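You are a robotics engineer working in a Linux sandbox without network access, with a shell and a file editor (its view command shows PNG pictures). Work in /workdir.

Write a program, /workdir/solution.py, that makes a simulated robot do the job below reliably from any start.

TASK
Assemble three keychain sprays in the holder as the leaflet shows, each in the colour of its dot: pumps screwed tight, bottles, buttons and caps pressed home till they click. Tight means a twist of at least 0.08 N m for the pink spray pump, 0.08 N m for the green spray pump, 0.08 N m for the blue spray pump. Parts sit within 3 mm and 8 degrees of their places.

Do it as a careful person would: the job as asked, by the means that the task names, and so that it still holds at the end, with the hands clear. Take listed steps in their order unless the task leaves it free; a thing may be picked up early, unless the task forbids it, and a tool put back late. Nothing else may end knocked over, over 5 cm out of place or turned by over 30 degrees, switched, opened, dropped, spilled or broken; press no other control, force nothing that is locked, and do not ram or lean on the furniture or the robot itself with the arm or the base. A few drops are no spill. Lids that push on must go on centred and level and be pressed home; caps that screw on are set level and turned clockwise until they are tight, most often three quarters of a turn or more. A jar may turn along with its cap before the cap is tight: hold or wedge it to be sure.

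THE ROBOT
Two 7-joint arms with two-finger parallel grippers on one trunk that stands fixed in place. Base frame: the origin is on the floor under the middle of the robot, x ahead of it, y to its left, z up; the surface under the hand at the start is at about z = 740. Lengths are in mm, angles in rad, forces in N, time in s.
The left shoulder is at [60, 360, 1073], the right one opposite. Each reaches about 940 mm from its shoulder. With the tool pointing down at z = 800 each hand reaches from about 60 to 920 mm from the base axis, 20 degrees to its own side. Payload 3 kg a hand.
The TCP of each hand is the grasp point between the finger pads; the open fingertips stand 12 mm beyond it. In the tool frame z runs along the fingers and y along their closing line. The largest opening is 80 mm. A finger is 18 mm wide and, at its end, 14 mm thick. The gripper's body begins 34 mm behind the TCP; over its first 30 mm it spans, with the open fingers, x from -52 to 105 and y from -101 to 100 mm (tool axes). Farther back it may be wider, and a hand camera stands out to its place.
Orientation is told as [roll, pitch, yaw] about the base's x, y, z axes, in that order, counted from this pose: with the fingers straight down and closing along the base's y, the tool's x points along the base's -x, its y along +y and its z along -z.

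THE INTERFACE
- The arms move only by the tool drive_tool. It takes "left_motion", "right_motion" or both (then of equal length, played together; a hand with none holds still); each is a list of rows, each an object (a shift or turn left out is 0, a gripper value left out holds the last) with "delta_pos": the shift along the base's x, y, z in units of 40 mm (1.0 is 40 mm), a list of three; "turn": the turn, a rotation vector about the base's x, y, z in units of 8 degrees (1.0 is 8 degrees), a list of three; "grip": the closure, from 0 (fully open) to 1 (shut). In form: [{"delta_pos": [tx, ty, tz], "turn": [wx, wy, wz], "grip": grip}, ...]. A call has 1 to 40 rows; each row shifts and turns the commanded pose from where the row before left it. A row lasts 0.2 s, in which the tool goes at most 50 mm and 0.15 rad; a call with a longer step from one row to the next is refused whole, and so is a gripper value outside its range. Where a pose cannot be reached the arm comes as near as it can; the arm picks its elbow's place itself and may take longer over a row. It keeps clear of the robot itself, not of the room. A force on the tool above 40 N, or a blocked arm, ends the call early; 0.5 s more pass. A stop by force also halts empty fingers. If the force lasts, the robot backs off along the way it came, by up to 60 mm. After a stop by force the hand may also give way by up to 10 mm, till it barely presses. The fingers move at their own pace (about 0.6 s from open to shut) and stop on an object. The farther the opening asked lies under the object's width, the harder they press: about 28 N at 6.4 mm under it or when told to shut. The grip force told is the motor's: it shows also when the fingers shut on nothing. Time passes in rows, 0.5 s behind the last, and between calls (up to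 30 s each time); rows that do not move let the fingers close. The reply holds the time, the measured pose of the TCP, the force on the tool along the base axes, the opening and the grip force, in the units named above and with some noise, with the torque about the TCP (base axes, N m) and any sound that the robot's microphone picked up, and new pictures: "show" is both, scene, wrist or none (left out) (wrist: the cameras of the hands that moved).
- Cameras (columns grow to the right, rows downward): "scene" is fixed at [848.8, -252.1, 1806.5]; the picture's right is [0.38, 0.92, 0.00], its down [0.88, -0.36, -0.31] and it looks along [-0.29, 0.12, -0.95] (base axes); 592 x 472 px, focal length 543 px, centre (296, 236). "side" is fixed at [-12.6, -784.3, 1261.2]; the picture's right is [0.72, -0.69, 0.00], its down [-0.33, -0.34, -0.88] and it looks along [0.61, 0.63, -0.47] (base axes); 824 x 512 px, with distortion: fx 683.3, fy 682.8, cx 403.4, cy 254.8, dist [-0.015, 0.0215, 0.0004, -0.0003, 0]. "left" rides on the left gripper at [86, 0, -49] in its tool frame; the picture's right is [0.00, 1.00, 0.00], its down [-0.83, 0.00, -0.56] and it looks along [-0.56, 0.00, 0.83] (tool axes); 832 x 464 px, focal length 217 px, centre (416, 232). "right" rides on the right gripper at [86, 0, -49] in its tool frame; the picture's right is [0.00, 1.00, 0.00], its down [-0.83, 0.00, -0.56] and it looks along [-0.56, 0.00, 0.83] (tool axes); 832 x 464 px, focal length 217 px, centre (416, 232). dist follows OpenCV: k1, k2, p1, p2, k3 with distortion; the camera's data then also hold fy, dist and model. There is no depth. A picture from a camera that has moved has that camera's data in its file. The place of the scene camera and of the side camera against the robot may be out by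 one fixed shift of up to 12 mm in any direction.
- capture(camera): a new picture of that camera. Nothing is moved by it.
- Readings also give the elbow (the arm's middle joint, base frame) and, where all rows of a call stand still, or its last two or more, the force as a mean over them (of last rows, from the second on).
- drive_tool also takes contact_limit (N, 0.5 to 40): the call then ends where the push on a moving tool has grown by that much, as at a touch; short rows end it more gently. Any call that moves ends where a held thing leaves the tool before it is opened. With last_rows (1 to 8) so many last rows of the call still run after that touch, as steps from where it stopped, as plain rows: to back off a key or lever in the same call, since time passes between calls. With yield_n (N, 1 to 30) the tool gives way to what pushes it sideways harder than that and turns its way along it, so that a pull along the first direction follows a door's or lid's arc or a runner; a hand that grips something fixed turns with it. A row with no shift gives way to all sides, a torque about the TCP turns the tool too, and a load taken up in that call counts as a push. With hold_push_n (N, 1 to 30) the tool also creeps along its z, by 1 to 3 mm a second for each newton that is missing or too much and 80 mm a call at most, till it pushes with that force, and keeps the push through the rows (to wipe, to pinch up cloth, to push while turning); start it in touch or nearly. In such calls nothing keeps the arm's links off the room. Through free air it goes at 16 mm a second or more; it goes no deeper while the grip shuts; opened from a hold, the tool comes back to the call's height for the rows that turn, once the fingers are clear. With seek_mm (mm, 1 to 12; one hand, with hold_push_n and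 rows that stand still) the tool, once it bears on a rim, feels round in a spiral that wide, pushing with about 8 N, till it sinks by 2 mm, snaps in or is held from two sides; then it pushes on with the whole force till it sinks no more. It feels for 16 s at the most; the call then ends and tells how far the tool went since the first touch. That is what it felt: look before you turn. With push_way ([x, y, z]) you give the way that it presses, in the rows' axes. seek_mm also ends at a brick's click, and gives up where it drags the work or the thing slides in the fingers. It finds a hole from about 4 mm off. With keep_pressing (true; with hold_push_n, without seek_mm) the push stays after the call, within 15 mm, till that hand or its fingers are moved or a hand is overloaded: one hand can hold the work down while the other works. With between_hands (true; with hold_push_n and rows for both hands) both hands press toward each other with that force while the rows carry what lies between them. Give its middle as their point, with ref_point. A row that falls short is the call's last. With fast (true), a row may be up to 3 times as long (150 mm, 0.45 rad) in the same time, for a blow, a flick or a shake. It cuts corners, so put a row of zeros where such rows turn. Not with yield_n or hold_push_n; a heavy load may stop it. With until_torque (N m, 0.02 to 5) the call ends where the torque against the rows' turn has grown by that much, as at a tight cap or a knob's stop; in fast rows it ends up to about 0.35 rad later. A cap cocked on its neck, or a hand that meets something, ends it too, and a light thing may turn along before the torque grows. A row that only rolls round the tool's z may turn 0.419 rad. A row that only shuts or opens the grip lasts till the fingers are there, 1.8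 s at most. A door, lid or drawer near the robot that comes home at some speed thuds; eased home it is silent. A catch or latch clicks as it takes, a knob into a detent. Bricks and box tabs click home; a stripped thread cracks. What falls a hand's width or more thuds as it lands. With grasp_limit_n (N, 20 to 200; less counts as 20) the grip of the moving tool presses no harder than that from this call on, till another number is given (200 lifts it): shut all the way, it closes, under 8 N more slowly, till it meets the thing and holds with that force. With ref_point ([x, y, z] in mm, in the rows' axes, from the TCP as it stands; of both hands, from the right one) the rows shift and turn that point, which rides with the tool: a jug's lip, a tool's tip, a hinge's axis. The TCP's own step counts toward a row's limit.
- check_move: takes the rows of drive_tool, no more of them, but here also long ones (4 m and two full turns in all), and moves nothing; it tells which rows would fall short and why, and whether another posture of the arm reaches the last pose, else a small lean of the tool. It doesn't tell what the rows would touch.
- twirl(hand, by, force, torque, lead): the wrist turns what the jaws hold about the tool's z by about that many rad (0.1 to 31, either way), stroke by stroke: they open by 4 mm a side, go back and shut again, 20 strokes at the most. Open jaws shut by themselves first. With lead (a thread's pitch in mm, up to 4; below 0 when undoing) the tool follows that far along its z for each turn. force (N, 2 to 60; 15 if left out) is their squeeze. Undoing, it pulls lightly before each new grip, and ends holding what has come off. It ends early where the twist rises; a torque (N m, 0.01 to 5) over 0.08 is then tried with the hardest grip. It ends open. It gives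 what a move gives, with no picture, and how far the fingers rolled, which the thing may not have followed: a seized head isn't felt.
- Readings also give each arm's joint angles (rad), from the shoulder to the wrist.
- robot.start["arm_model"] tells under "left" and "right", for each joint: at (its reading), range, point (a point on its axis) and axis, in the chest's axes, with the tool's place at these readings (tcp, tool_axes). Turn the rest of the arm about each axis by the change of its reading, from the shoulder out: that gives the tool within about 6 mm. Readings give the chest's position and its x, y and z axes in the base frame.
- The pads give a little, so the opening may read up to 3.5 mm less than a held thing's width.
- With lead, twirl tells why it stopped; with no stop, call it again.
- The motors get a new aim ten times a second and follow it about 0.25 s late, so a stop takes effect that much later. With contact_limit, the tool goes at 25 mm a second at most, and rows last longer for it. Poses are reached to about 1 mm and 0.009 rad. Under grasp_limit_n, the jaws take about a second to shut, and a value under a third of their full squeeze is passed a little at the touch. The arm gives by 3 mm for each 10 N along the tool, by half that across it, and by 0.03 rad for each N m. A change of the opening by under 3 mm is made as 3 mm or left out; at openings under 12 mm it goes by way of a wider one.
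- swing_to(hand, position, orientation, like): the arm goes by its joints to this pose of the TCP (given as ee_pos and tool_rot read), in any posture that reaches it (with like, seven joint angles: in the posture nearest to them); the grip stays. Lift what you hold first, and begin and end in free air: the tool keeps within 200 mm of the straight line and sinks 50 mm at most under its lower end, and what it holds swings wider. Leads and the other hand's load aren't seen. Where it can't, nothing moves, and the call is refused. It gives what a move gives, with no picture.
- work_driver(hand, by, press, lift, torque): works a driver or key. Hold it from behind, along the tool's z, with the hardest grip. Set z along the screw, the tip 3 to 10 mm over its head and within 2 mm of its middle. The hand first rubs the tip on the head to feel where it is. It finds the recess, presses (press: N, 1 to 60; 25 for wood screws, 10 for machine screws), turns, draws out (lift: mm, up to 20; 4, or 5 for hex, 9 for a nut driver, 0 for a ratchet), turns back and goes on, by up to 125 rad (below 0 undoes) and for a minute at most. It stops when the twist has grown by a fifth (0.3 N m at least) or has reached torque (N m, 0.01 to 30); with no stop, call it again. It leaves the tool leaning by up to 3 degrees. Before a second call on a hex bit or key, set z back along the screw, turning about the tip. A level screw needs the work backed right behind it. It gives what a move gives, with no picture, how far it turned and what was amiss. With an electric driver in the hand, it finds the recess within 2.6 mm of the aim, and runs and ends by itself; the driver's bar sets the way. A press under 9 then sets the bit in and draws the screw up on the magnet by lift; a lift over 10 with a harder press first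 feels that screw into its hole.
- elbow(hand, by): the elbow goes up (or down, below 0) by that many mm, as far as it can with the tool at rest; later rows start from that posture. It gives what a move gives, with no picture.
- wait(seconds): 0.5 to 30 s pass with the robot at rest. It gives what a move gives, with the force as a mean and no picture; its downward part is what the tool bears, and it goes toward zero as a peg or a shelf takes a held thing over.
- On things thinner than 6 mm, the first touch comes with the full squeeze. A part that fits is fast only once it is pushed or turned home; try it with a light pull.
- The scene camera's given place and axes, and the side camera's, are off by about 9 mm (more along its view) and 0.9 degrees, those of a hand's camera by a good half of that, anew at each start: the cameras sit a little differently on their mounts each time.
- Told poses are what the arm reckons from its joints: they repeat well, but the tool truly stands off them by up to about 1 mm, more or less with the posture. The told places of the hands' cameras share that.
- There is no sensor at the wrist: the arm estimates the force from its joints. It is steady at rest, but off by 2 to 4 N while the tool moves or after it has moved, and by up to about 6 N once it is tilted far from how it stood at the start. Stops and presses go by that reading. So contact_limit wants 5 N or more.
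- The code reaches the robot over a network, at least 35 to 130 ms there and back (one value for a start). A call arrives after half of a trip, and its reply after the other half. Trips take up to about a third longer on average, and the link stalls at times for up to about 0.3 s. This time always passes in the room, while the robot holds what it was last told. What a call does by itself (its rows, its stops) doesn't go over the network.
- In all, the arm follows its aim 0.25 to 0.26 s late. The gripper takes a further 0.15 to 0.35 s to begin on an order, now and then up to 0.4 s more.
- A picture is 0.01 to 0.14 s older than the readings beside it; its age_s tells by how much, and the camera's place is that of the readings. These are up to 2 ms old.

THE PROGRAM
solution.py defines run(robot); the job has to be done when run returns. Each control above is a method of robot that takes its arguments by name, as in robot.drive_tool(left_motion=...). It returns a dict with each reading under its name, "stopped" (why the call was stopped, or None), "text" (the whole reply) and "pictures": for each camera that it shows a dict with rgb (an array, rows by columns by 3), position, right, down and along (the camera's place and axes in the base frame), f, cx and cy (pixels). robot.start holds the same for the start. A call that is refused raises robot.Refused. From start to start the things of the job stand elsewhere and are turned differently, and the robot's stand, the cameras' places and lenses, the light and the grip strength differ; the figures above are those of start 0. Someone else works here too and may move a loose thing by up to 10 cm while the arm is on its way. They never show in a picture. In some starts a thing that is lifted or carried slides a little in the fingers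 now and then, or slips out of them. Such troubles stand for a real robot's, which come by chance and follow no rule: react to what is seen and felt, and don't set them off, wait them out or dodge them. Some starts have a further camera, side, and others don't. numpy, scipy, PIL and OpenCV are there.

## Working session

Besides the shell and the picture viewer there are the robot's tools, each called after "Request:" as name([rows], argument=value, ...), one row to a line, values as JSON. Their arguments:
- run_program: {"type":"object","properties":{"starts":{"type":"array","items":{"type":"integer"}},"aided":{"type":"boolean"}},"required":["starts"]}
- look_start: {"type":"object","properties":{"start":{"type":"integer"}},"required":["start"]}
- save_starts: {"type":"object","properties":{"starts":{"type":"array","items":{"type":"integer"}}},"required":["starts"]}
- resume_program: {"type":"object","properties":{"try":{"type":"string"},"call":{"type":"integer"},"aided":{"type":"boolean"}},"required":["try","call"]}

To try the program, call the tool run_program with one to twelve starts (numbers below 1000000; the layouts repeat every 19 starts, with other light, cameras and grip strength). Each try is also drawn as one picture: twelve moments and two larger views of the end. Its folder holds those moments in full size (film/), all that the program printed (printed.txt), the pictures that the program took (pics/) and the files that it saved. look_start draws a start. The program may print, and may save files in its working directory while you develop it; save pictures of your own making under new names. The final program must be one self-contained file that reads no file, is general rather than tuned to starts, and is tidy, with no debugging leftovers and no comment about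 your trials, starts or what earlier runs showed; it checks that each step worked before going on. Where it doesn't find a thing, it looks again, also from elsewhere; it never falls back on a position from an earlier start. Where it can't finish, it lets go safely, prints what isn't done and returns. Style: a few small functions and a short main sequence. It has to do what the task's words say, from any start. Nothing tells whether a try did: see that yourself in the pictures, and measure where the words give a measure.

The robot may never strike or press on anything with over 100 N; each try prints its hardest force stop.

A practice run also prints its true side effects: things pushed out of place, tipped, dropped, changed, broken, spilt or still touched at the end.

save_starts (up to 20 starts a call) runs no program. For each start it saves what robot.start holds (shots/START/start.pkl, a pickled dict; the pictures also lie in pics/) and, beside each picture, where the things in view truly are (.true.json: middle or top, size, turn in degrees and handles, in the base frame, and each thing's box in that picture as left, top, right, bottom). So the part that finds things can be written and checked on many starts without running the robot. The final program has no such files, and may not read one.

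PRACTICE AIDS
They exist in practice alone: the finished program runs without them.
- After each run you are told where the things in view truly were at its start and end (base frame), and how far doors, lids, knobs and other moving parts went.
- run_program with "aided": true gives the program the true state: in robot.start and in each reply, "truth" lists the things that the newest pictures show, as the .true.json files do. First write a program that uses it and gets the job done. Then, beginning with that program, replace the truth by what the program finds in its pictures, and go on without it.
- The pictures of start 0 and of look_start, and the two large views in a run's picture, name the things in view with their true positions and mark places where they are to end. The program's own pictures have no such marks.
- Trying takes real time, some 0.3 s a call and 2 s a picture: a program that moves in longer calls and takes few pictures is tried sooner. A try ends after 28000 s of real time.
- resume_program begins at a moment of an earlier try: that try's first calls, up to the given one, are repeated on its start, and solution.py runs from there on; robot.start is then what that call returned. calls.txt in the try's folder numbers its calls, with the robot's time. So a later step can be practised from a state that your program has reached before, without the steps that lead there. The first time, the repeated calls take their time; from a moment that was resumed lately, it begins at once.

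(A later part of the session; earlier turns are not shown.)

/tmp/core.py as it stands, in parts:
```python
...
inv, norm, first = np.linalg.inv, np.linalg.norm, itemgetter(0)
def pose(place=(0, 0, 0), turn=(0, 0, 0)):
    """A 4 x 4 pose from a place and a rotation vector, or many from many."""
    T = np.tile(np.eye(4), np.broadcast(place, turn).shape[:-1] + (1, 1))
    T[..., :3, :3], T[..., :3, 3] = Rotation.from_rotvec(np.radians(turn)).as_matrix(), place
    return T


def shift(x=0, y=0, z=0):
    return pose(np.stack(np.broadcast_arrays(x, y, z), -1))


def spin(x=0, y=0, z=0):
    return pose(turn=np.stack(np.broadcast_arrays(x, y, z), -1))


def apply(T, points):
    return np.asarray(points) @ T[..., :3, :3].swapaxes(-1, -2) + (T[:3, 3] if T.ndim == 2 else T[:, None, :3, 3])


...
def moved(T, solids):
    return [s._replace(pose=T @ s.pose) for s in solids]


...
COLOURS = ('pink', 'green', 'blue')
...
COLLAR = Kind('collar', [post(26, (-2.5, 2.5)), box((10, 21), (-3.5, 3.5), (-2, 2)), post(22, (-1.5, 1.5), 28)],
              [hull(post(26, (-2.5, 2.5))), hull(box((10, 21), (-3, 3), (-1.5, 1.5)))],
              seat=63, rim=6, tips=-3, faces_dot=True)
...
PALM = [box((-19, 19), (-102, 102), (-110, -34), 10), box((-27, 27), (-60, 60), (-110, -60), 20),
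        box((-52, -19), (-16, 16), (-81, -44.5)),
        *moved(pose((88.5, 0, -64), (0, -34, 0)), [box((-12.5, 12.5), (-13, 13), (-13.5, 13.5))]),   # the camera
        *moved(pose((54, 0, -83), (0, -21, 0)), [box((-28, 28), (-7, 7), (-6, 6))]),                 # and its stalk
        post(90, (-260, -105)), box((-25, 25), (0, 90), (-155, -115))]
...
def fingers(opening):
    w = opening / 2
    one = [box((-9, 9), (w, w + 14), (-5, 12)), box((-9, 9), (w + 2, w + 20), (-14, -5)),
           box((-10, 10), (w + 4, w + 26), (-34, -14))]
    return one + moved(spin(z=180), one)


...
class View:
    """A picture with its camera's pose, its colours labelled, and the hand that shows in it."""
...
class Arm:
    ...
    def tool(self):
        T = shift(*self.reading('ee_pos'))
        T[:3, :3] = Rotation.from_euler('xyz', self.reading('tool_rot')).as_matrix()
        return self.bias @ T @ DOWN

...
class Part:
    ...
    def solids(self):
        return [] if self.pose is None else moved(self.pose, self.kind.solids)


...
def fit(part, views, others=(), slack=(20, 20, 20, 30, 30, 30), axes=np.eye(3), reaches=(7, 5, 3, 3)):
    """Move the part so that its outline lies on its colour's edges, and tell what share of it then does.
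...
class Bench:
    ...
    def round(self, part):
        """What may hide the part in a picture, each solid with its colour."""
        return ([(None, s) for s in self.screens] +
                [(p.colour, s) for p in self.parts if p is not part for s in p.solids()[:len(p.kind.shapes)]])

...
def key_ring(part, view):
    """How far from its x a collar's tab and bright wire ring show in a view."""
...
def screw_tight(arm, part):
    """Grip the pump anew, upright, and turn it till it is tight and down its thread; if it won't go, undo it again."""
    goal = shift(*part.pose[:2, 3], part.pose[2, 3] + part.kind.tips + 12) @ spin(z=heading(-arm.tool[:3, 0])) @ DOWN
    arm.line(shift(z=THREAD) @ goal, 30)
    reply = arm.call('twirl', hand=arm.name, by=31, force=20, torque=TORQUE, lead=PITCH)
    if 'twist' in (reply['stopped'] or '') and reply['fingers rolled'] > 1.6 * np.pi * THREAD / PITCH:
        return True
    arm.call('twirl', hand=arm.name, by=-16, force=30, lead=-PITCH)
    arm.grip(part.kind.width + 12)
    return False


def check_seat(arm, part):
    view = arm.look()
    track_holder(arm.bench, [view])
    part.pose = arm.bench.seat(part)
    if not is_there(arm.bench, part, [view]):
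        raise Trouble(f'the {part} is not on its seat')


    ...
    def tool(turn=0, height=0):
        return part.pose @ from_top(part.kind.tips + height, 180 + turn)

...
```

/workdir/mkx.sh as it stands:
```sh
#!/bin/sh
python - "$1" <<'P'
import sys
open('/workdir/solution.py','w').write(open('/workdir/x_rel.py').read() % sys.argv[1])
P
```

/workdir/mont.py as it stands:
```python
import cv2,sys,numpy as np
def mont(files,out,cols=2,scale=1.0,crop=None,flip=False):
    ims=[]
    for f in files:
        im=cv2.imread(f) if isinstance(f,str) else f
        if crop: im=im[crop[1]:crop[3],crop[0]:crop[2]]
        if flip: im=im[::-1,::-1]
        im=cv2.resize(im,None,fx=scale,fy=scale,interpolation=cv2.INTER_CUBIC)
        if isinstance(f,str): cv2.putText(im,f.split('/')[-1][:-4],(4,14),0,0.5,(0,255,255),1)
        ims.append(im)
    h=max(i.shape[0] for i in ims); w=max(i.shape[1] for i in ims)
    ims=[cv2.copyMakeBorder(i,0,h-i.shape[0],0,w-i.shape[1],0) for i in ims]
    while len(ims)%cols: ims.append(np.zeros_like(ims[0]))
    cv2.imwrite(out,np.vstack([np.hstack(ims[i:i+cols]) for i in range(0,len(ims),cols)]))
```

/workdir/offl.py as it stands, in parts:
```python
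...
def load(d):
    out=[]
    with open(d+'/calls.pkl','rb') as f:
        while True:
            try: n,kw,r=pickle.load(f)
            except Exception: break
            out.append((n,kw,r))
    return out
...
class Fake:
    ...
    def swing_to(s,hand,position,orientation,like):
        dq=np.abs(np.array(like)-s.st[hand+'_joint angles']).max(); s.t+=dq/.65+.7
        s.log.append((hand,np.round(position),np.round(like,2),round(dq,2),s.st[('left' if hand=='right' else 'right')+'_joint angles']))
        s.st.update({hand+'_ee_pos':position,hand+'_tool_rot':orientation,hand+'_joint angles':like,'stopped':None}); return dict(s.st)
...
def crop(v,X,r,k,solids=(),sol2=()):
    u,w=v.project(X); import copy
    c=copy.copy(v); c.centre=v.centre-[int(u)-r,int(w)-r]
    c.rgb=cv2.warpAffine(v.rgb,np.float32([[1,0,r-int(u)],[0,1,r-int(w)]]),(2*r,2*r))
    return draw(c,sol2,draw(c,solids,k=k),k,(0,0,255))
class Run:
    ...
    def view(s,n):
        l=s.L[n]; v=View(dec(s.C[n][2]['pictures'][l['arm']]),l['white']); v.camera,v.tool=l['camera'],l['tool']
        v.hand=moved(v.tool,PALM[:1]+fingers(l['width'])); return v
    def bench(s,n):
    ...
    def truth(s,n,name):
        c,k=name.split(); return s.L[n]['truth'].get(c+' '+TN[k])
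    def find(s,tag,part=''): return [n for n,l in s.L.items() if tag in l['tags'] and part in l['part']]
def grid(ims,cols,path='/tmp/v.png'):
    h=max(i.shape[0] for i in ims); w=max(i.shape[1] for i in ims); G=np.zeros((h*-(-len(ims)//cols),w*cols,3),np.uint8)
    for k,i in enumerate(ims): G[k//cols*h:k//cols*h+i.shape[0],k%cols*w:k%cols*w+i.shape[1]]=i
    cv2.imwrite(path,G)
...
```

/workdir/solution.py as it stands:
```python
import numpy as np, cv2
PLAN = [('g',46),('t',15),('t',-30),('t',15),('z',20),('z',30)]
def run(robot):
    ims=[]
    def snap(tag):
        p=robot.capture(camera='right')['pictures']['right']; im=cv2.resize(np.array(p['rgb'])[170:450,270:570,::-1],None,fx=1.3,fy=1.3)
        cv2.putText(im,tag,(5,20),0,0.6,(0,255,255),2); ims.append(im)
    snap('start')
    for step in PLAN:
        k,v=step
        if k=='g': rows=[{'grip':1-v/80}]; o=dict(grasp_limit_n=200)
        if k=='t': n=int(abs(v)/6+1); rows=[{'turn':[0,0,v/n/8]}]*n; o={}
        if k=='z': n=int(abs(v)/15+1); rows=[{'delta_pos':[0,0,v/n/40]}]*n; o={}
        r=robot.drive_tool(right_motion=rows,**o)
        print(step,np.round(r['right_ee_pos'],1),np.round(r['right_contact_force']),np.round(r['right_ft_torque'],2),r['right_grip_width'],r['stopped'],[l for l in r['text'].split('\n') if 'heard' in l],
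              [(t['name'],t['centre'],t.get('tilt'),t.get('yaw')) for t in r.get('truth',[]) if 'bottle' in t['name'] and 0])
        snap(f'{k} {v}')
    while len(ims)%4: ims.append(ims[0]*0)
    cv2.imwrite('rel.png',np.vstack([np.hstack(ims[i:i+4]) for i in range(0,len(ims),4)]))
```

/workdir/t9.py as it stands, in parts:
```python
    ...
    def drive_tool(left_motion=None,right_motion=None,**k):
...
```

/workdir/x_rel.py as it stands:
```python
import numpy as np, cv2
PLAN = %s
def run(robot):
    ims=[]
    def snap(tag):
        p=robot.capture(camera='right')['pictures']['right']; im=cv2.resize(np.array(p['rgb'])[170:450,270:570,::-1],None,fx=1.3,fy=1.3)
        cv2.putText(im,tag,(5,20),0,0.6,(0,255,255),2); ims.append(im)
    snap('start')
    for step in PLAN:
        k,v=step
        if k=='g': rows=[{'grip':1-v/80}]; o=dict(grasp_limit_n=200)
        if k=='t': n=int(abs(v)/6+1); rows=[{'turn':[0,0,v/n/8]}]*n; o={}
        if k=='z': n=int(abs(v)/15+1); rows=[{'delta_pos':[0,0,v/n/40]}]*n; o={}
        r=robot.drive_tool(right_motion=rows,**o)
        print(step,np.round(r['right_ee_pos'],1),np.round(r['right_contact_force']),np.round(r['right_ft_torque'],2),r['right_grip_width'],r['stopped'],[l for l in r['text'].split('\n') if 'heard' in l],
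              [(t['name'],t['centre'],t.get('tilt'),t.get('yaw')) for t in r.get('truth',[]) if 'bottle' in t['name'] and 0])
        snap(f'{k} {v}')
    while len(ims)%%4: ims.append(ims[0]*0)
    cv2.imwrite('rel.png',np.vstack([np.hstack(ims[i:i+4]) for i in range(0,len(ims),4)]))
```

Request:
resume_program(try="018_start100", call=176)

```text
start 100: the program ran to its end; ended at 278 s after 13 calls; force stops 0; side effects: none; picture: runs/019_start100/film.png
truly, at the start (base frame, mm): pink bottle bumper middle [628.0, 72.0, 759.0], turned 20.0 degrees; pink key ring collar middle [443.0, 351.0, 762.0], turned -180.0 degrees; green bottle bumper middle [423.0, 79.0, 759.0], turned 52.0 degrees; green key ring collar middle [443.0, 211.0, 762.0], turned -180.0 degrees; blue bottle bumper middle [614.0, -42.0, 759.0], turned -107.0 degrees; blue key ring collar middle [443.0, 281.0, 762.0], turned -180.0 degrees; pink mini bottle middle [409.0, 144.0, 765.0], turned -65.0 degrees; pink spray pump middle [497.0, -277.0, 758.0], turned 0.0 degrees; pink spray button middle [447.0, -71.0, 754.0], turned -26.0 degrees; pink dust cap middle [449.0, -137.0, 760.0], turned 41.0 degrees; green mini bottle middle [639.0, 159.0, 765.0], turned 11.0 degrees; green spray pump middle [567.0, -173.0, 760.0], turned -88.0 degrees; green spray button middle [448.0, -281.0, 754.0], turned -137.0 degrees; green dust cap middle [498.0, -175.0, 760.0], turned -179.0 degrees; blue mini bottle middle [504.0, 194.0, 765.0], turned -164.0 degrees; blue spray pump middle [399.0, -77.0, 760.0], turned -144.0 degrees
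truly, at the end (base frame, mm): pink bottle bumper middle [541.0, 86.0, 769.0], turned 90.0 degrees; pink key ring collar middle [443.0, 351.0, 762.0], turned -180.0 degrees; green bottle bumper middle [542.0, 6.0, 769.0], turned 90.0 degrees; green key ring collar middle [443.0, 211.0, 762.0], turned -180.0 degrees; blue bottle bumper middle [541.0, -73.0, 769.0], turned 179.0 degrees; blue key ring collar middle [443.0, 281.0, 762.0], turned -180.0 degrees; pink mini bottle middle [541.0, 86.0, 802.0], turned 91.0 degrees; pink spray pump middle [497.0, -288.0, 759.0], turned -80.0 degrees; pink spray button middle [447.0, -71.0, 754.0], turned -26.0 degrees; pink dust cap middle [449.0, -137.0, 760.0], turned 41.0 degrees; green mini bottle middle [639.0, 159.0, 765.0], turned 11.0 degrees; green spray pump middle [415.0, -206.0, 760.0], turned 97.0 degrees; green spray button middle [448.0, -281.0, 754.0], turned -137.0 degrees; green dust cap middle [498.0, -175.0, 760.0], turned -179.0 degrees; blue mini bottle middle [504.0, 194.0, 765.0], turned -164.0 degrees; blue spray pump middle [400.0, -79.0, 760.0], turned -60.0 degrees
('g', 46) [542.8  86.2 812.9] [1. 1. 1.] [-0.04  0.32 -0.03] 45.6 None [] []
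('t', 15) [543.7  86.8 808.9] [-0.  1. 11.] [-0.05  0.02  0.02] 45.6 None [] []
('t', -30) [543.4  86.9 809.1] [1. 3. 9.] [-0.15  0.19  0.04] 45.6 None [] []
('t', 15) [543.   86.7 809. ] [1. 1. 9.] [-0.04  0.35  0.12] 45.6 None [] []
('z', 20) [541.6  85.  823.7] [-1.  0.  0.] [ 0.01  0.2  -0.08] 45.6 None [] []
('z', 30) [541.8  84.6 854.1] [-1.  1.  0.] [-0.19  0.18  0.16] 45.6 None [] []
```

View /workdir/runs/019_start100/rel.png

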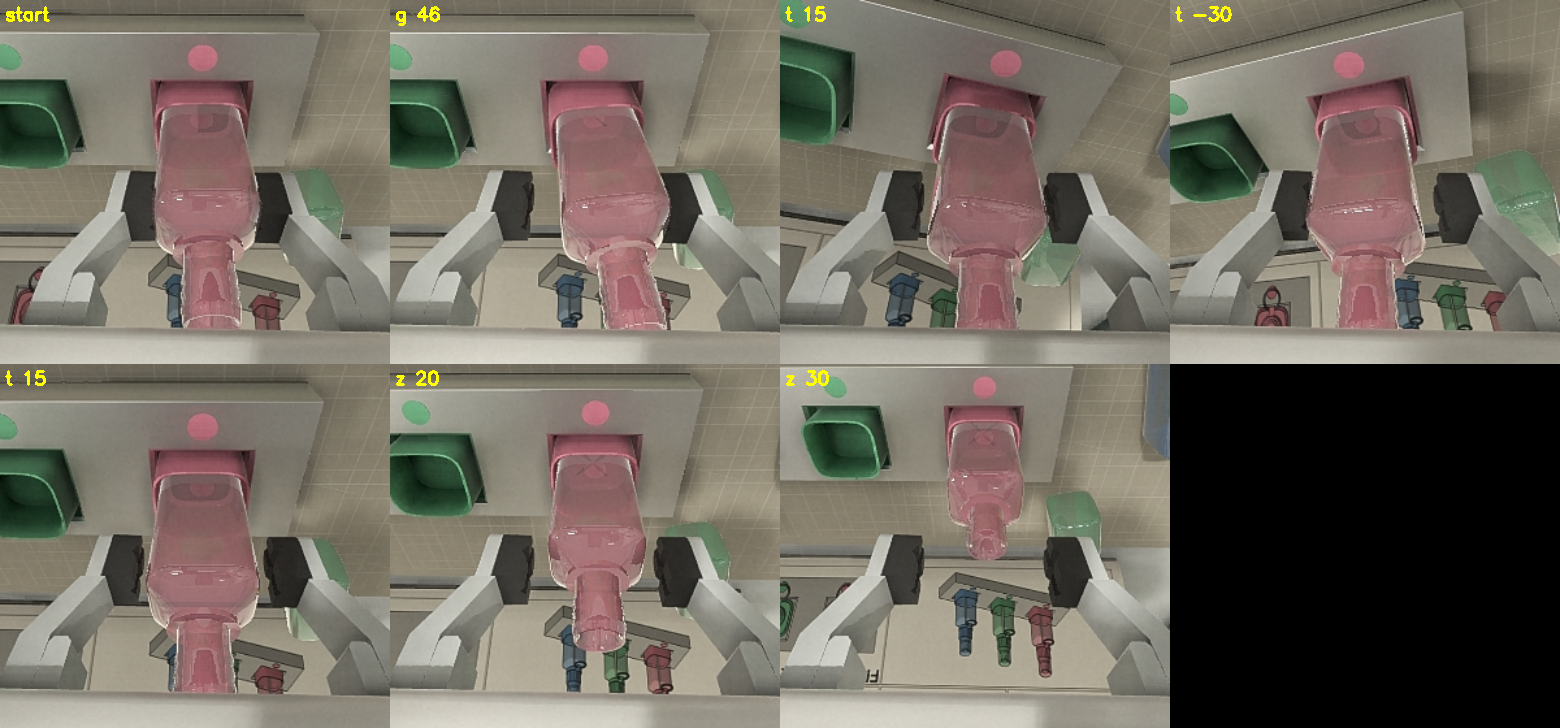

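```bash
cd /workdir && python - <<'E'
s=open('x_rel.py').read()
s=s.replace("        r=robot.drive_tool(right_motion=rows,**o)\n","""        if k=='s':
            r=robot.swing_to(hand='right',position=(np.array(r0['right_ee_pos'])+(0,0,v[0])).tolist(),orientation=(np.array(r0['right_tool_rot'])+(0,0,np.radians(v[1]))).tolist(),like=list(r0['right_joint angles']))
        else: r=robot.drive_tool(right_motion=rows,**o)
""").replace("    snap('start')\n","    r0=robot.start\n")
open('x_rel.py','w').write(s)
E
./mkx.sh "[('g',48),('s',(3,0)),('t',-15),('t',30),('t',-15),('z',20),('z',30)]"
```

```text
(no output)
```

Request:
resume_program(try="018_start100", call=176)

```text
start 100: the program ran to its end; ended at 279 s after 14 calls; force stops 0; side effects: none; picture: runs/020_start100/film.png
truly, at the start (base frame, mm): pink bottle bumper middle [628.0, 72.0, 759.0], turned 20.0 degrees; pink key ring collar middle [443.0, 351.0, 762.0], turned -180.0 degrees; green bottle bumper middle [423.0, 79.0, 759.0], turned 52.0 degrees; green key ring collar middle [443.0, 211.0, 762.0], turned -180.0 degrees; blue bottle bumper middle [614.0, -42.0, 759.0], turned -107.0 degrees; blue key ring collar middle [443.0, 281.0, 762.0], turned -180.0 degrees; pink mini bottle middle [409.0, 144.0, 765.0], turned -65.0 degrees; pink spray pump middle [497.0, -277.0, 758.0], turned 0.0 degrees; pink spray button middle [447.0, -71.0, 754.0], turned -26.0 degrees; pink dust cap middle [449.0, -137.0, 760.0], turned 41.0 degrees; green mini bottle middle [639.0, 159.0, 765.0], turned 11.0 degrees; green spray pump middle [567.0, -173.0, 760.0], turned -88.0 degrees; green spray button middle [448.0, -281.0, 754.0], turned -137.0 degrees; green dust cap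 middle [498.0, -175.0, 760.0], turned -179.0 degrees; blue mini bottle middle [504.0, 194.0, 765.0], turned -164.0 degrees; blue spray pump middle [399.0, -77.0, 760.0], turned -144.0 degrees
truly, at the end (base frame, mm): pink bottle bumper middle [541.0, 86.0, 769.0], turned 90.0 degrees; pink key ring collar middle [443.0, 351.0, 762.0], turned -180.0 degrees; green bottle bumper middle [542.0, 6.0, 769.0], turned 90.0 degrees; green key ring collar middle [443.0, 211.0, 762.0], turned -180.0 degrees; blue bottle bumper middle [541.0, -73.0, 769.0], turned 179.0 degrees; blue key ring collar middle [443.0, 281.0, 762.0], turned -180.0 degrees; pink mini bottle middle [541.0, 86.0, 802.0], turned 90.0 degrees; pink spray pump middle [497.0, -288.0, 759.0], turned -80.0 degrees; pink spray button middle [447.0, -71.0, 754.0], turned -26.0 degrees; pink dust cap middle [449.0, -137.0, 760.0], turned 41.0 degrees; green mini bottle middle [639.0, 159.0, 765.0], turned 11.0 degrees; green spray pump middle [415.0, -206.0, 760.0], turned 97.0 degrees; green spray button middle [448.0, -281.0, 754.0], turned -137.0 degrees; green dust cap middle [498.0, -175.0, 760.0], turned -179.0 degrees; blue mini bottle middle [504.0, 194.0, 765.0], turned -164.0 degrees; blue spray pump middle [400.0, -79.0, 760.0], turned -60.0 degrees
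('g', 48) [542.8  86.2 812.9] [1. 1. 1.] [-0.04  0.45  0.12] 47.6 None [] []
('s', (3, 0)) [543.   86.1 815.6] [1. 1. 1.] [-0.26  0.38  0.01] 47.6 None [] []
('t', -15) [542.8  86.4 816.4] [0. 1. 0.] [-0.1   0.4   0.12] 47.7 None [] []
('t', 30) [542.8  86.5 816.4] [-0.  1.  1.] [-0.04  0.31 -0.14] 47.6 None [] []
('t', -15) [543.   86.1 816.5] [-1.  0.  1.] [-0.07  0.07  0.02] 47.6 None [] []
('z', 20) [543.1  86.  836. ] [-0.  0.  1.] [-0.11  0.19 -0.01] 47.6 None [] []
('z', 30) [543.   86.  866.2] [0. 1. 1.] [-0.04  0.18  0.02] 47.6 None [] []
```

Request:
resume_program(try="018_start99", call=381)

```text
start 99: the program ran to its end; ended at 585 s after 14 calls; force stops 0; side effects: none; picture: runs/021_start99/film.png
truly, at the start (base frame, mm): pink bottle bumper middle [464.0, 511.0, 758.0], turned -178.0 degrees; pink key ring collar middle [443.0, 451.0, 762.0], turned 180.0 degrees; green bottle bumper middle [630.0, 373.0, 759.0], turned -89.0 degrees; green key ring collar middle [443.0, 311.0, 762.0], turned -180.0 degrees; blue bottle bumper middle [640.0, 293.0, 759.0], turned -100.0 degrees; blue key ring collar middle [443.0, 381.0, 762.0], turned 180.0 degrees; pink mini bottle middle [358.0, 404.0, 761.0], turned -180.0 degrees; pink spray pump middle [634.0, -297.0, 760.0], turned 74.0 degrees; pink spray button middle [376.0, 31.0, 754.0], turned -47.0 degrees; pink dust cap middle [468.0, -321.0, 751.0], turned -10.0 degrees; green mini bottle middle [403.0, 497.0, 765.0], turned -39.0 degrees; green spray pump middle [428.0, -127.0, 760.0], turned 154.0 degrees; green spray button middle [639.0, -31.0, 754.0], turned 52.0 degrees; green dust cap middle [528.0, -129.0, 760.0], turned -40.0 degrees; blue mini bottle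 middle [617.0, 220.0, 765.0], turned -116.0 degrees; blue spray pump middle [465.0, -2.0, 764.0], turned 161.0 degrees
truly, at the end (base frame, mm): pink bottle bumper middle [540.0, 187.0, 769.0], turned -180.0 degrees; pink key ring collar middle [443.0, 451.0, 762.0], turned -180.0 degrees; green bottle bumper middle [541.0, 106.0, 769.0], turned -90.0 degrees; green key ring collar middle [443.0, 311.0, 762.0], turned -180.0 degrees; blue bottle bumper middle [541.0, 26.0, 769.0], turned -90.0 degrees; blue key ring collar middle [443.0, 381.0, 762.0], turned -180.0 degrees; pink mini bottle middle [540.0, 187.0, 802.0], turned 90.0 degrees; pink spray pump middle [636.0, -293.0, 759.0], turned 68.0 degrees; pink spray button middle [376.0, 31.0, 754.0], turned -47.0 degrees; pink dust cap middle [468.0, -321.0, 751.0], turned -10.0 degrees; green mini bottle middle [541.0, 106.0, 802.0], turned -180.0 degrees; green spray pump middle [426.0, -126.0, 760.0], turned 156.0 degrees; green spray button middle [487.0, -208.0, 754.0], turned 52.0 degrees; green dust cap middle [528.0, -129.0, 760.0], turned -40.0 degrees; blue mini bottle middle [553.0, 437.0, 765.0], turned 29.0 degrees; blue spray pump middle [465.0, -4.0, 764.0], turned -145.0 degrees
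('g', 48) [ 561.3 -200.3 1002.6] [-1. -0.  1.] [-0.08 -0.1   0.05] 48.5 None [] []
('s', (3, 0)) [ 561.1 -200.5 1005.9] [-1.  0.  1.] [-0.12 -0.32 -0.12] 48.5 None [] []
('t', -15) [ 561.9 -200.9 1005.6] [-1.  0.  1.] [-0.09 -0.15  0.14] 48.5 None [] []
('t', 30) [ 562.  -200.8 1005.7] [-0.  0.  1.] [-0.21 -0.16 -0.03] 48.5 None [] []
('t', -15) [ 562.  -201.  1005.8] [-1.  0.  0.] [-0.12 -0.18 -0.03] 48.5 None [] []
('z', 20) [ 561.9 -201.  1025.7] [-2.  1.  1.] [-0.23 -0.17 -0.07] 48.5 None [] []
('z', 30) [ 561.6 -200.9 1055. ] [ 0. -0.  1.] [-0.31  0.09  0.02] 48.5 None [] []
```

```bash
cd /workdir && sed -n 374,382p runs/018_start99/calls.txt; head -3 solution.py
```

```text
374 563.9 s drive_tool
375 566.3 s drive_tool
376 568.1 s drive_tool
377 569.8 s drive_tool
378 571.8 s drive_tool
379 573.8 s drive_tool
380 573.8 s capture
381 575.9 s swing_to
382 577.8 s swing_to
import numpy as np, cv2
PLAN = [('g',48),('s',(3,0)),('t',-15),('t',30),('t',-15),('z',20),('z',30)]
def run(robot):
```

View /workdir/runs/020_start100/rel.png

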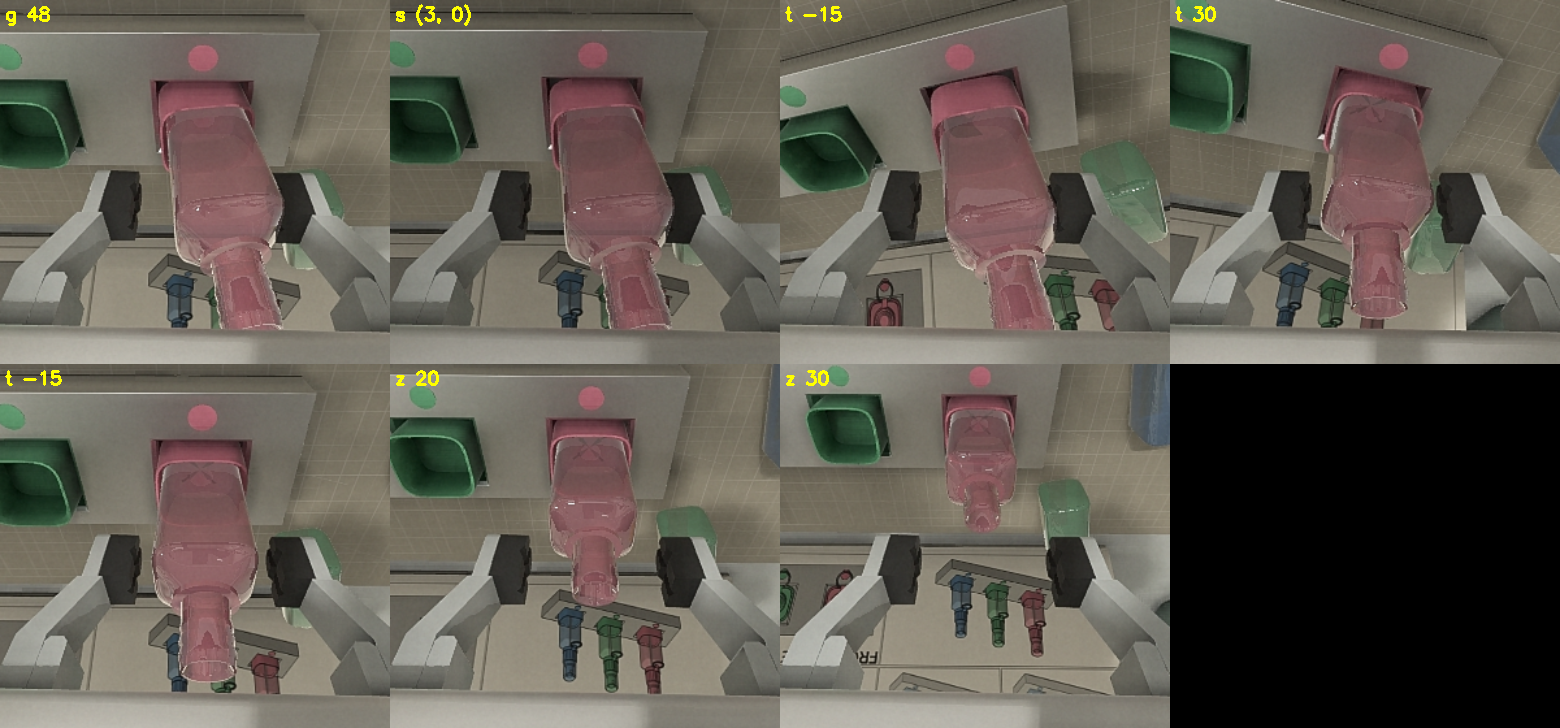

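```bash
cd /workdir && ./mkx.sh "[('g',46),('s',(2,0)),('t',-15),('t',30),('t',-15),('z',20),('z',30)]"
```

```text
(no output)
```

Request:
resume_program(try="018_start99", call=377)

```text
start 99: the program ran to its end; ended at 579 s after 14 calls; force stops 0; side effects: none; picture: runs/022_start99/film.png
truly, at the start (base frame, mm): pink bottle bumper middle [464.0, 511.0, 758.0], turned -178.0 degrees; pink key ring collar middle [443.0, 451.0, 762.0], turned 180.0 degrees; green bottle bumper middle [630.0, 373.0, 759.0], turned -89.0 degrees; green key ring collar middle [443.0, 311.0, 762.0], turned -180.0 degrees; blue bottle bumper middle [640.0, 293.0, 759.0], turned -100.0 degrees; blue key ring collar middle [443.0, 381.0, 762.0], turned 180.0 degrees; pink mini bottle middle [358.0, 404.0, 761.0], turned -180.0 degrees; pink spray pump middle [634.0, -297.0, 760.0], turned 74.0 degrees; pink spray button middle [376.0, 31.0, 754.0], turned -47.0 degrees; pink dust cap middle [468.0, -321.0, 751.0], turned -10.0 degrees; green mini bottle middle [403.0, 497.0, 765.0], turned -39.0 degrees; green spray pump middle [428.0, -127.0, 760.0], turned 154.0 degrees; green spray button middle [639.0, -31.0, 754.0], turned 52.0 degrees; green dust cap middle [528.0, -129.0, 760.0], turned -40.0 degrees; blue mini bottle middle [617.0, 220.0, 765.0], turned -116.0 degrees; blue spray pump middle [465.0, -2.0, 764.0], turned 161.0 degrees
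truly, at the end (base frame, mm): pink bottle bumper middle [540.0, 187.0, 769.0], turned -180.0 degrees; pink key ring collar middle [443.0, 451.0, 762.0], turned -180.0 degrees; green bottle bumper middle [541.0, 107.0, 769.0], turned -90.0 degrees; green key ring collar middle [443.0, 311.0, 762.0], turned -180.0 degrees; blue bottle bumper middle [541.0, 26.0, 769.0], turned -90.0 degrees; blue key ring collar middle [443.0, 381.0, 762.0], turned -180.0 degrees; pink mini bottle middle [540.0, 187.0, 802.0], turned 90.0 degrees; pink spray pump middle [636.0, -293.0, 759.0], turned 68.0 degrees; pink spray button middle [376.0, 31.0, 754.0], turned -47.0 degrees; pink dust cap middle [468.0, -321.0, 751.0], turned -10.0 degrees; green mini bottle middle [541.0, 107.0, 802.0], turned -180.0 degrees; green spray pump middle [426.0, -126.0, 760.0], turned 156.0 degrees; green spray button middle [487.0, -208.0, 754.0], turned 52.0 degrees; green dust cap middle [528.0, -129.0, 760.0], turned -40.0 degrees; blue mini bottle middle [553.0, 437.0, 765.0], turned 29.0 degrees; blue spray pump middle [465.0, -4.0, 764.0], turned -145.0 degrees
('g', 46) [541.1 104.9 812.7] [-1. -0.  1.] [-0.16 -0.18  0.12] 45.6 None [] []
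('s', (2, 0)) [541.  105.3 814.8] [ 0. -1.  0.] [-0.1  -0.09  0.06] 45.6 None [] []
('t', -15) [541.4 104.5 814.8] [-0.  0.  0.] [-0.17 -0.13  0.04] 45.6 None [] []
('t', 30) [540.6 104.9 814.3] [-1.  0.  0.] [-0.15 -0.13 -0.07] 45.6 None [] []
('t', -15) [540.8 104.8 814.5] [-0.  1.  1.] [-0.18 -0.07 -0.02] 45.6 None [] []
('z', 20) [540.8 104.5 834.1] [-1.  0.  1.] [-0.1  -0.16 -0.02] 45.6 None [] []
('z', 30) [540.8 104.6 864.7] [-1.  0.  1.] [-0.13 -0.18 -0.02] 45.6 None [] []
```

View /workdir/runs/022_start99/rel.png

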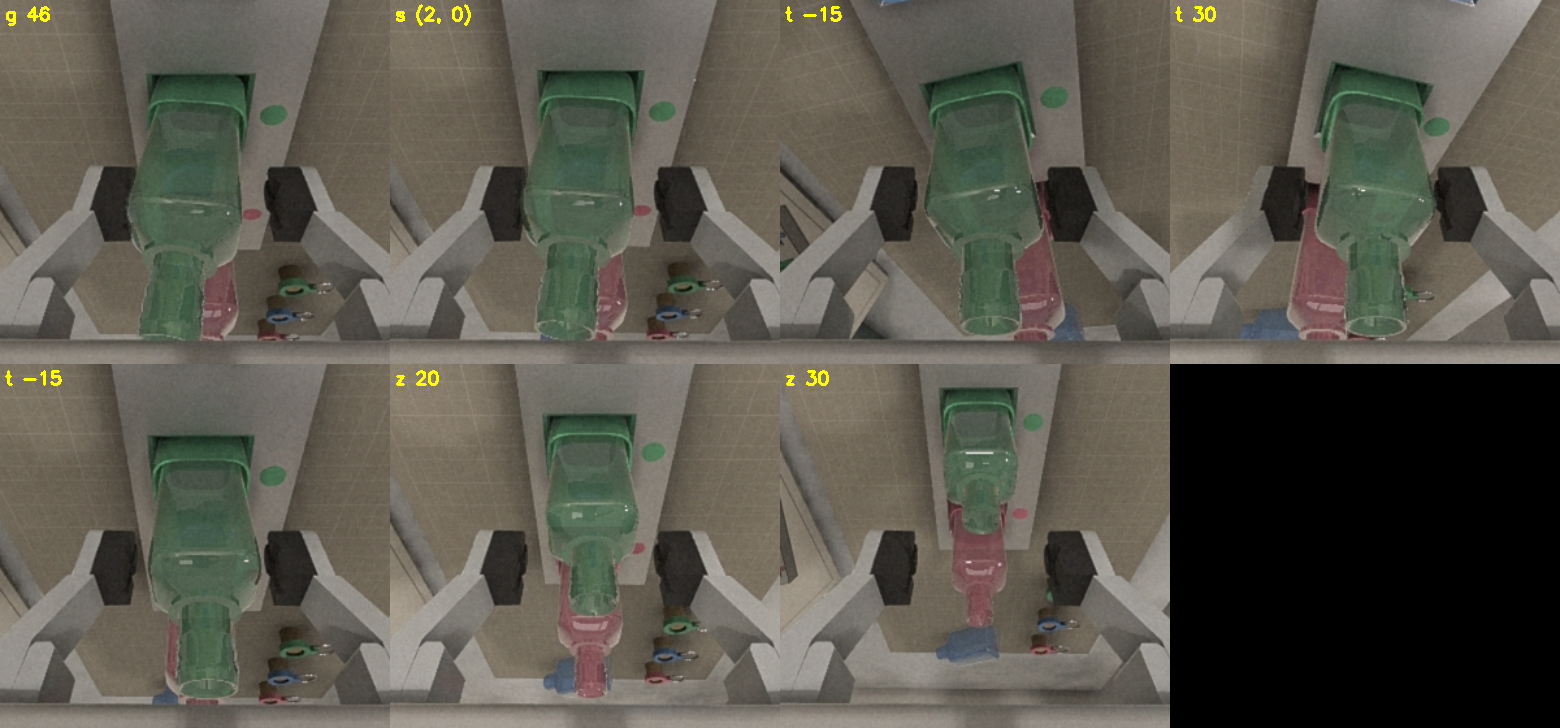

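```bash
cd /workdir && export OMP_NUM_THREADS=1 OPENBLAS_NUM_THREADS=1; ls runs/020_start100/pics | tail -16 | tr '\n' ' '; cat runs/020_start100/pics/$(ls runs/020_start100/pics | grep json | tail -1) | head -c 600; cat > t53.py <<'E'
from offl import *
from PIL import Image
def askew(bench, part, view):
    seat=bench.seat(part); top=(0,0,part.kind.solids[-1].pose[2,3])
    res=[]
    for lean in (0,-8,8):
        T=seat@shift(z=-30); T=pose(T[:3,3],view.tool[:3,0]*lean)@shift(*-T[:3,3])@seat
        f=Part(part.kind,part.colour,T)
        sh=fit(f,[view],bench.round(part),(1,1,0.5,3,3,1),reaches=(7,5,3,3))
        res.append((round(sh,2),(apply(f.pose,top)-apply(seat,top))@view.tool[:3,:3]))
    return res
for d,src,n,name in (('019_start100','018_start100',179,'pink bottle'),('020_start100','018_start100',179,'pink bottle'),('022_start99','018_start99',384,'green bottle')):
    R=Run(src); b=R.bench(n); a=b.arms[1]; p=b.P[name]
    for f in sorted(glob.glob(f'runs/{d}/pics/*right.json'))[-7:]:
        j=json.load(open(f)); j=j.get('camera',j); pic={**j,'rgb':np.array(Image.open(f[:-5]+'.png').convert('RGB'))}
        v=View(pic,a.white); v.camera,v.tool=a.bias@v.told@a.fix,a.bias@v.told@inv(a.mount); v.hand=moved(v.tool,PALM[:1]+fingers(46))
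        print(d,f[-14:-5],round(v.tool[2,3]),askew(b,p,v))
E
python t53.py 2>&1 | sed 's/array//g; s/np.float64//g'
```

```text
213_right.json 213_right.png 215_right.json 215_right.png 217_right.json 217_right.png 219_right.json 219_right.png 221_right.json 221_right.png 223_right.json 223_right.png 225_right.json 225_right.png {"position": [457.6, 85.1, 916.0], "right": [-0.0026, 1.0, 0.0089], "down": [0.8346, -0.0026, 0.5509], "along": [0.5509, 0.0089, -0.8346], "f": 216.9, "cx": 416.0, "cy": 232.0, "age_s": 0.03}019_start100 211_right 813 [((0.61), ([-0.13,  0.87,  0.15])), ((0.58), ([0.56, 0.62, 0.46])), ((0.58), ([-1.01,  1.04,  0.25]))]
019_start100 213_right 813 [((0.54), ([0.3 , 8.05, 0.47])), ((0.0), ([-0.03, -9.74,  0.59])), ((0.58), ([-0.98,  8.34,  0.64]))]
019_start100 215_right 809 [((0.61), ([ 0.34, -0.52,  0.14])), ((0.6), ([ 0.2 , -0.65,  0.2 ])), ((0.58), ([-0.23, -0.35,  0.4 ]))]
019_start100 217_right 809 [((0.57), ([ 0.27, -1.24,  0.09])), ((0.59), ([ 0.36, -1.32,  0.32])), ((0.52), ([-0.12, -1.16,  0.26]))]
019_start100 219_right 809 [((0.56), ([-0.57, -0.42,  0.02])), ((0.54), ([-0.46, -0.45,  0.2 ])), ((0.53), ([-0.86, -0.38,  0.29]))]
019_start100 221_right 824 [((0.7), ([ 1.06, -0.31,  0.17])), ((0.69), ([ 0.78, -0.34,  0.32])), ((0.67), ([ 0.47, -0.21,  0.41]))]
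019_start100 223_right 854 [((0.71), ([ 0.5 , -0.11,  0.17])), ((0.7), ([ 0.25, -0.12,  0.39])), ((0.68), ([0.08, 0.01, 0.46]))]
020_start100 213_right 813 [((0.54), ([0.85, 8.98, 0.45])), ((0.0), ([-0.02, -9.75,  0.59])), ((0.62), ([-0.96,  9.5 ,  0.42]))]
020_start100 215_right 816 [((0.51), ([0.19, 8.4 , 0.23])), ((0.0), ([ 0.15, -7.86,  0.5 ])), ((0.53), ([-0.98,  8.73,  0.42]))]
020_start100 217_right 817 [((0.45), ([0.43, 7.86, 0.15])), ((0.0), ([-0.05, -9.63,  0.57])), ((0.49), ([-1.31,  8.34,  0.23]))]
020_start100 219_right 817 [((0.64), ([ 1.21, -0.09,  0.2 ])), ((0.6), ([ 0.96, -0.16,  0.33])), ((0.62), ([0.72, 0.12, 0.42]))]
020_start100 221_right 817 [((0.68), ([0.92, 0.07, 0.25])), ((0.67), ([ 0.55, -0.02,  0.4 ])), ((0.66), ([0.15, 0.3 , 0.48]))]
020_start100 223_right 836 [((0.73), ([1.03, 0.28, 0.21])), ((0.69), ([0.94, 0.25, 0.41])), ((0.7), ([0.62, 0.35, 0.47]))]
020_start100 225_right 867 [((0.69), ([0.36, 0.3 , 0.16])), ((0.67), ([0.2 , 0.29, 0.41])), ((0.65), ([-0.  ,  0.4 ,  0.44]))]
022_start99 427_right 814 [((0.56), ([ 0.54, -7.45,  0.28])), ((0.59), ([-0.2 , -7.58,  0.36])), ((0.0), ([-0.05,  9.73,  0.66]))]
022_start99 429_right 816 [((0.6), ([-0.33, -6.07, -0.07])), ((0.61), ([-0.8 , -6.18,  0.06])), ((0.0), ([-0.1 ,  6.07,  0.36]))]
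022_start99 431_right 815 [((0.63), ([1.12, 0.2 , 0.08])), ((0.62), ([1.62, 0.07, 0.35])), ((0.6), ([0.06, 0.39, 0.27]))]
022_start99 433_right 815 [((0.61), ([ 1.31, -0.36,  0.16])), ((0.58), ([ 0.77, -0.46,  0.28])), ((0.6), ([ 1.26, -0.26,  0.48]))]
022_start99 435_right 815 [((0.63), ([ 0.8 , -0.12,  0.25])), ((0.6), ([ 0.73, -0.2 ,  0.34])), ((0.62), ([ 0.35, -0.08,  0.43]))]
022_start99 437_right 835 [((0.73), ([ 0.28, -0.26,  0.05])), ((0.69), ([ 0.02, -0.32,  0.22])), ((0.71), ([-0.14, -0.17,  0.28]))]
022_start99 439_right 865 [((0.69), ([-0.28,  0.14,  0.01])), ((0.65), ([-0.38, -0.02,  0.24])), ((0.65), ([-0.6 ,  0.26,  0.32]))]
```

```bash
cd /workdir && export OMP_NUM_THREADS=1 OPENBLAS_NUM_THREADS=1; cat t45.py; cat > t54.py <<'E'
from offl import *
import re
FF=[]
for d in sorted(glob.glob('runs/01[4-8]_*')):
    ev=open(d+'/events.txt').read().split('\n'); C=None
    for l in ev:
        if 'slipped' in l or 'fingers missed' in l:
            C=C or load(d); n=int(l.split()[0]); kw=C[n][1]; h=kw.get('hand') or ('left' if 'left_motion' in kw else 'right')
            print(d[5:],' '.join(l.split()[3:]),n,C[n][0][:5],'z',round(C[n][2][h+'_ee_pos'][2]),'w',[c[2].get(h+'_grip_width') for c in C[n-1:n+3]])
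E
python t54.py; for r in 017; do python t45.py $r; done
```

```text
from offl import *
for d in sorted(glob.glob('runs/'+sys.argv[1]+'*')):
    T=truth_of(load(d)); o=[]
    for c in COLOURS:
        s=c[0]
        for k,ref in (('bumper',0),('bottle',0),('collar',180),('button',-90)):
            t=T.get(c+' '+TN[k])
            if t and t.get('yaw') is not None:
                m=90 if k in('bumper','bottle') else 360
                s+=f' {(t["yaw"]-ref+m/2)%m-m/2:3.0f}'
            else: s+='   ?'
        o.append(s)
    print(d[5:],' | '.join(o))
014_start45 the blue bottle slipped out of the hand 260 swing z 839 w [32.6, 26.9, 0.0, 0.0]
014_start48 the pink collar slipped out of the hand 454 drive z 788 w [24.9, 0.0, 14.1, 14.1]
014_start56 the fingers missed the green pump 99 drive z 765 w [80.0, 0.0, 13.9, 13.9]
015_start60 the pink button slipped out of the hand 590 drive z 826 w [12.3, 0.0, 14.1, 14.1]
015_start63 the fingers missed the blue cap 90 drive z 763 w [34.7, 0.0, 14.0, 14.0]
015_start63 the green bumper slipped out of the hand 164 swing z 832 w [38.6, 0.0, 14.0, 14.0]
015_start69 the green cap slipped out of the hand 710 drive z 821 w [21.0, 0.0, 14.1, 14.1]
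015_start71 the green collar slipped out of the hand 352 drive z 833 w [25.0, 16.6, 0.0, 0.0]
015_start71 the green collar slipped out of the hand 1514 drive z 778 w [23.0, 0.0, 14.1, 14.1]
015_start71 the green collar slipped out of the hand 1716 drive z 824 w [23.0, 0.0, 14.1, 14.1]
015_start74 the fingers missed the blue pump 74 drive z 764 w [76.0, 0.0, 14.0, 14.0]
017_start76 p   0   0  -2  -1 | g   0   0   3   0 | b   1   1   0   ?
017_start77 p  -1  -1  -1  -1 | g  -1  -1  -1   0 | b   0  -1   1   ?
017_start83 p  -1  -1  -1   1 | g  -1  -1   2   0 | b   0   0   1   ?
017_start86 p   0   0   0  -2 | g   0   0   0   0 | b   0   0   0   ?
017_start90 p  -1  -1  -2   0 | g  -1  -1   0   0 | b   0   0  -3   ?
017_start91 p   0   0  -1   1 | g   0   0   3   2 | b   0   0   0   ?
017_start92 p  -1  -1   1   0 | g  -2  -2  -2   0 | b   1   1   1   ?
017_start94 p  -1  -1  -2   1 | g   0   0   0   1 | b   2   2   3   ?Traceback (most recent call last):
  File "/workdir/t54.py", line 5, in <module>
    ev=open(d+'/events.txt').read().split('\n'); C=None
       ~~~~^^^^^^^^^^^^^^^^^
FileNotFoundError: [Errno 2] No such file or directory: 'runs/016_start59/events.txt'
```

```bash
cd /workdir && export OMP_NUM_THREADS=1 OPENBLAS_NUM_THREADS=1; cat > t55.py <<'E'
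from offl import *
for d in sorted(glob.glob('runs/'+sys.argv[1]+'*')):
    R=Run(d); out=[]
    for c in COLOURS:
        s=c[0]+':'
        for tag,k in (('bearing','collar'),('put_on','pump'),('check_seat','pump'),('check_seat','button'),('check_seat','cap')):
            ns=[n for n in R.find(tag,f'{c} {k}') if R.L[n]['tags'][0]==tag]
            if not ns: s+='    -'; continue
            n=ns[-1]; l=R.L[n]; p=Part(COLLAR,c,l['holder']@shift(0,l['dots'][c][1],63)@spin(z=180))
            s+=f' {key_ring(p,R.view(n)):3d}'
            t=R.truth(n,c+' collar')
            if t: s+=f'/{(t["yaw"])%360-180:.0f}'
        out.append(s)
    print(d[5:],' | '.join(out))
E
python t55.py 018; python t55.py 017
```

```text
018_start100 p:    -    -    -    -    - | g:  -1    -    -    -    - | b:  -1    -    -    -    -
018_start101 p:  -2  -1   1   1   1 | g:   0  -1   1   0   6 | b:   0  -2   1   0  -1
018_start103 p:  -2  -2   5   3   2 | g:   1   3   3   1  -7 | b:   0   2  35   3   3
018_start104 p:  -1   2  -2  -1 -49 | g:  -2  -2   1   4  10 | b:   0  -1   0  -2  -3
018_start106 p:  -2  -3   6  -1   5 | g:  -2   1   9   4  11 | b:   0   3   8   1  40
018_start107 p:   1   2   6   5 -79 | g:   2   4   2   0   3 | b:  -1   0   1   0   0
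018_start108 p:  -1   2   4 -56  12 | g:   2   0   1   1   6 | b:   1   1  11   7   8
018_start111 p:   2   5   5   3   5 | g:  -2  -2   8  -4  10 | b:  -1  -2   8   4   3
018_start112 p:    -    -    -    -    - | g:    -    -    -    -    - | b:    -    -    -    -    -
018_start97 p:  -1   0   1   5 -64 | g:  -1  -1   3   5  -1 | b:   0  -1   1   2  54
018_start98 p:  -2  -1  -1   5  10 | g:  -2   0   1   2   0 | b:   1   1  -1   5  16
018_start99 p:  -1    -    -    -    - | g:    -    -    -    -    - | b:   0    -    -    -    -
017_start76 p:   0/-1  -1/-1   3/0  -3/-1  16/-2 | g:  -1/1   3/1   7/2  -5/2   3/3 | b:  -1/-1  -1/-1   6/1   4/1  10/0
017_start77 p:   1/-1   1/-1   3/1   1/0  61/-1 | g:   1/0   3/0   2/0   1/0  -4/-1 | b:   0/0   1/0   5/3  -2/2  14/1
017_start83 p:  -2/0   3/0  -2/1   0/1   9/-1 | g:   1/3   2/3   3/5   2/5  -2/2 | b:  -3/-2  -3/-2   2/2   3/2   6/1
017_start86 p:  -2/0  -2/0   4/1   1/0 -41/0 | g:  -2/-2  -4/-2   6/2   4/1   2/0 | b:  -2/0  -2/0   5/1  -3/1 -51/0
017_start90 p:  -1/-2   2/-2   2/0   0/0  -3/-2 | g:   2/2   3/2   4/2   7/2   0/0 | b:  -1/-3  -1/-3  -2/-3   8/-3  -1/-3
017_start91 p:  -1/0   2/0  76/1   3/0  12/-1 | g:   2/3   3/3  78/3   3/3   5/3 | b:   0/1   2/1   4/1  -5/1   0/0
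017_start92 p:   0/0   4/0   2/2   3/2   3/1 | g:  -3/0  -3/0   2/1   1/1  -5/-2 | b:   0/0   1/0   3/1   4/1   4/1
017_start94 p:   0/-1   2/-1   5/1   1/0   1/-2 | g:   2/1   4/1  32/2   7/1  36/0 | b:   1/1   4/1   7/3   7/3  20/3
```

```bash
cd /workdir && export OMP_NUM_THREADS=1 OPENBLAS_NUM_THREADS=1; for s in 108 106 111 101 97; do grep -E "screw_tight|lower .* pump" runs/018_start$s/events.txt | cut -c1-70 | sed "s/^/$s /; s/  */ /g"; done; python - <<'E'
from offl import *
R=Run('018_start108'); ims=[]
for tag,k in (('bearing','collar'),('put_on','pump'),('check_seat','pump'),('check_seat','button')):
    n=[n for n in R.find(tag,f'blue {k}') if R.L[n]['tags'][0]==tag][-1]; l=R.L[n]; T=l['holder']@shift(0,l['dots']['blue'][1],63)@spin(z=180)
    v=R.view(n); k=max(2,int(norm(v.eye-T[:3,3])/28)); ims.append(crop(v,apply(T,(14,0,0)),200//k,k,moved(T,COLLAR.solids[1:]))); print(n)
    if tag=='check_seat': print(R.C[n-2][0],R.C[n-2][2]['text'][:0],R.C[n-2][2].get('fingers rolled'),R.C[n-2][2].get('stopped'))
grid(ims,4)
E
```

```text
108 445 662 lower pink pump over 7.9 F [0.6 1.2 -0.4] 
108 448 715 screw_tight True z 2.1 
108 492 778 lower green pump over 3.9 F [1.5 0.1 0.5] 
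108 495 831 screw_tight True z 2.2 
108 539 894 lower blue pump over 8.2 F [-0.3 -0.7 0.8] 
108 542 968 screw_tight True z 0.8 
106 80 142 lower green pump over 0.1 F [-0.4 -0.5 5.2] 
106 485 730 lower pink pump over 2.7 F [-0.8 2.6 0.4] 
106 488 780 screw_tight True z -0.0 
106 536 854 lower green pump over 1.7 F [0.2 0.1 0.6] 
106 539 905 screw_tight True z -0.0 
106 585 980 lower blue pump over 1.7 F [-0.5 -0.3 -0.4] 
106 588 1032 screw_tight True z 1.4 
111 487 713 lower pink pump over 3.5 F [0.4 -0.5 1.4] 
111 490 765 screw_tight True z 1.5 
111 534 832 lower green pump over 2.7 F [1.0 -1.1 0.9] 
111 537 884 screw_tight True z 2.6 
111 582 954 lower blue pump over 3.5 F [0.5 0.8 1.6] 
111 585 1006 screw_tight True z 1.9 
101 78 129 lower pink pump over -0.9 F [-2.2 0.2 4.3] 
101 459 679 lower pink pump over 4.5 F [-1.3 0.2 1.5] 
101 462 731 screw_tight True z 1.3 
101 513 807 lower green pump over 8.8 F [-0.8 2.4 0.0] 
101 516 860 screw_tight True z 1.8 
101 564 937 lower blue pump over 8.2 F [-2.3 1.3 1.2] 
101 567 989 screw_tight True z 1.3 
97 105 177 lower green pump over -0.2 F [-1.2 -0.5 -0.4] 
97 459 664 lower pink pump over 3.6 F [0.6 0.5 1.3] 
97 462 716 screw_tight True z 2.1 
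97 508 784 lower green pump over 3.6 F [-0.4 -0.5 1.6] 
97 511 836 screw_tight True z 1.4 
97 556 898 lower blue pump over 3.8 F [-1.6 0.9 2.2] 
97 559 950 screw_tight True z 1.2 
401
531
544
twirl  17.174 the twist at the wrist rose to the torque asked for
650
drive_tool  None None
```

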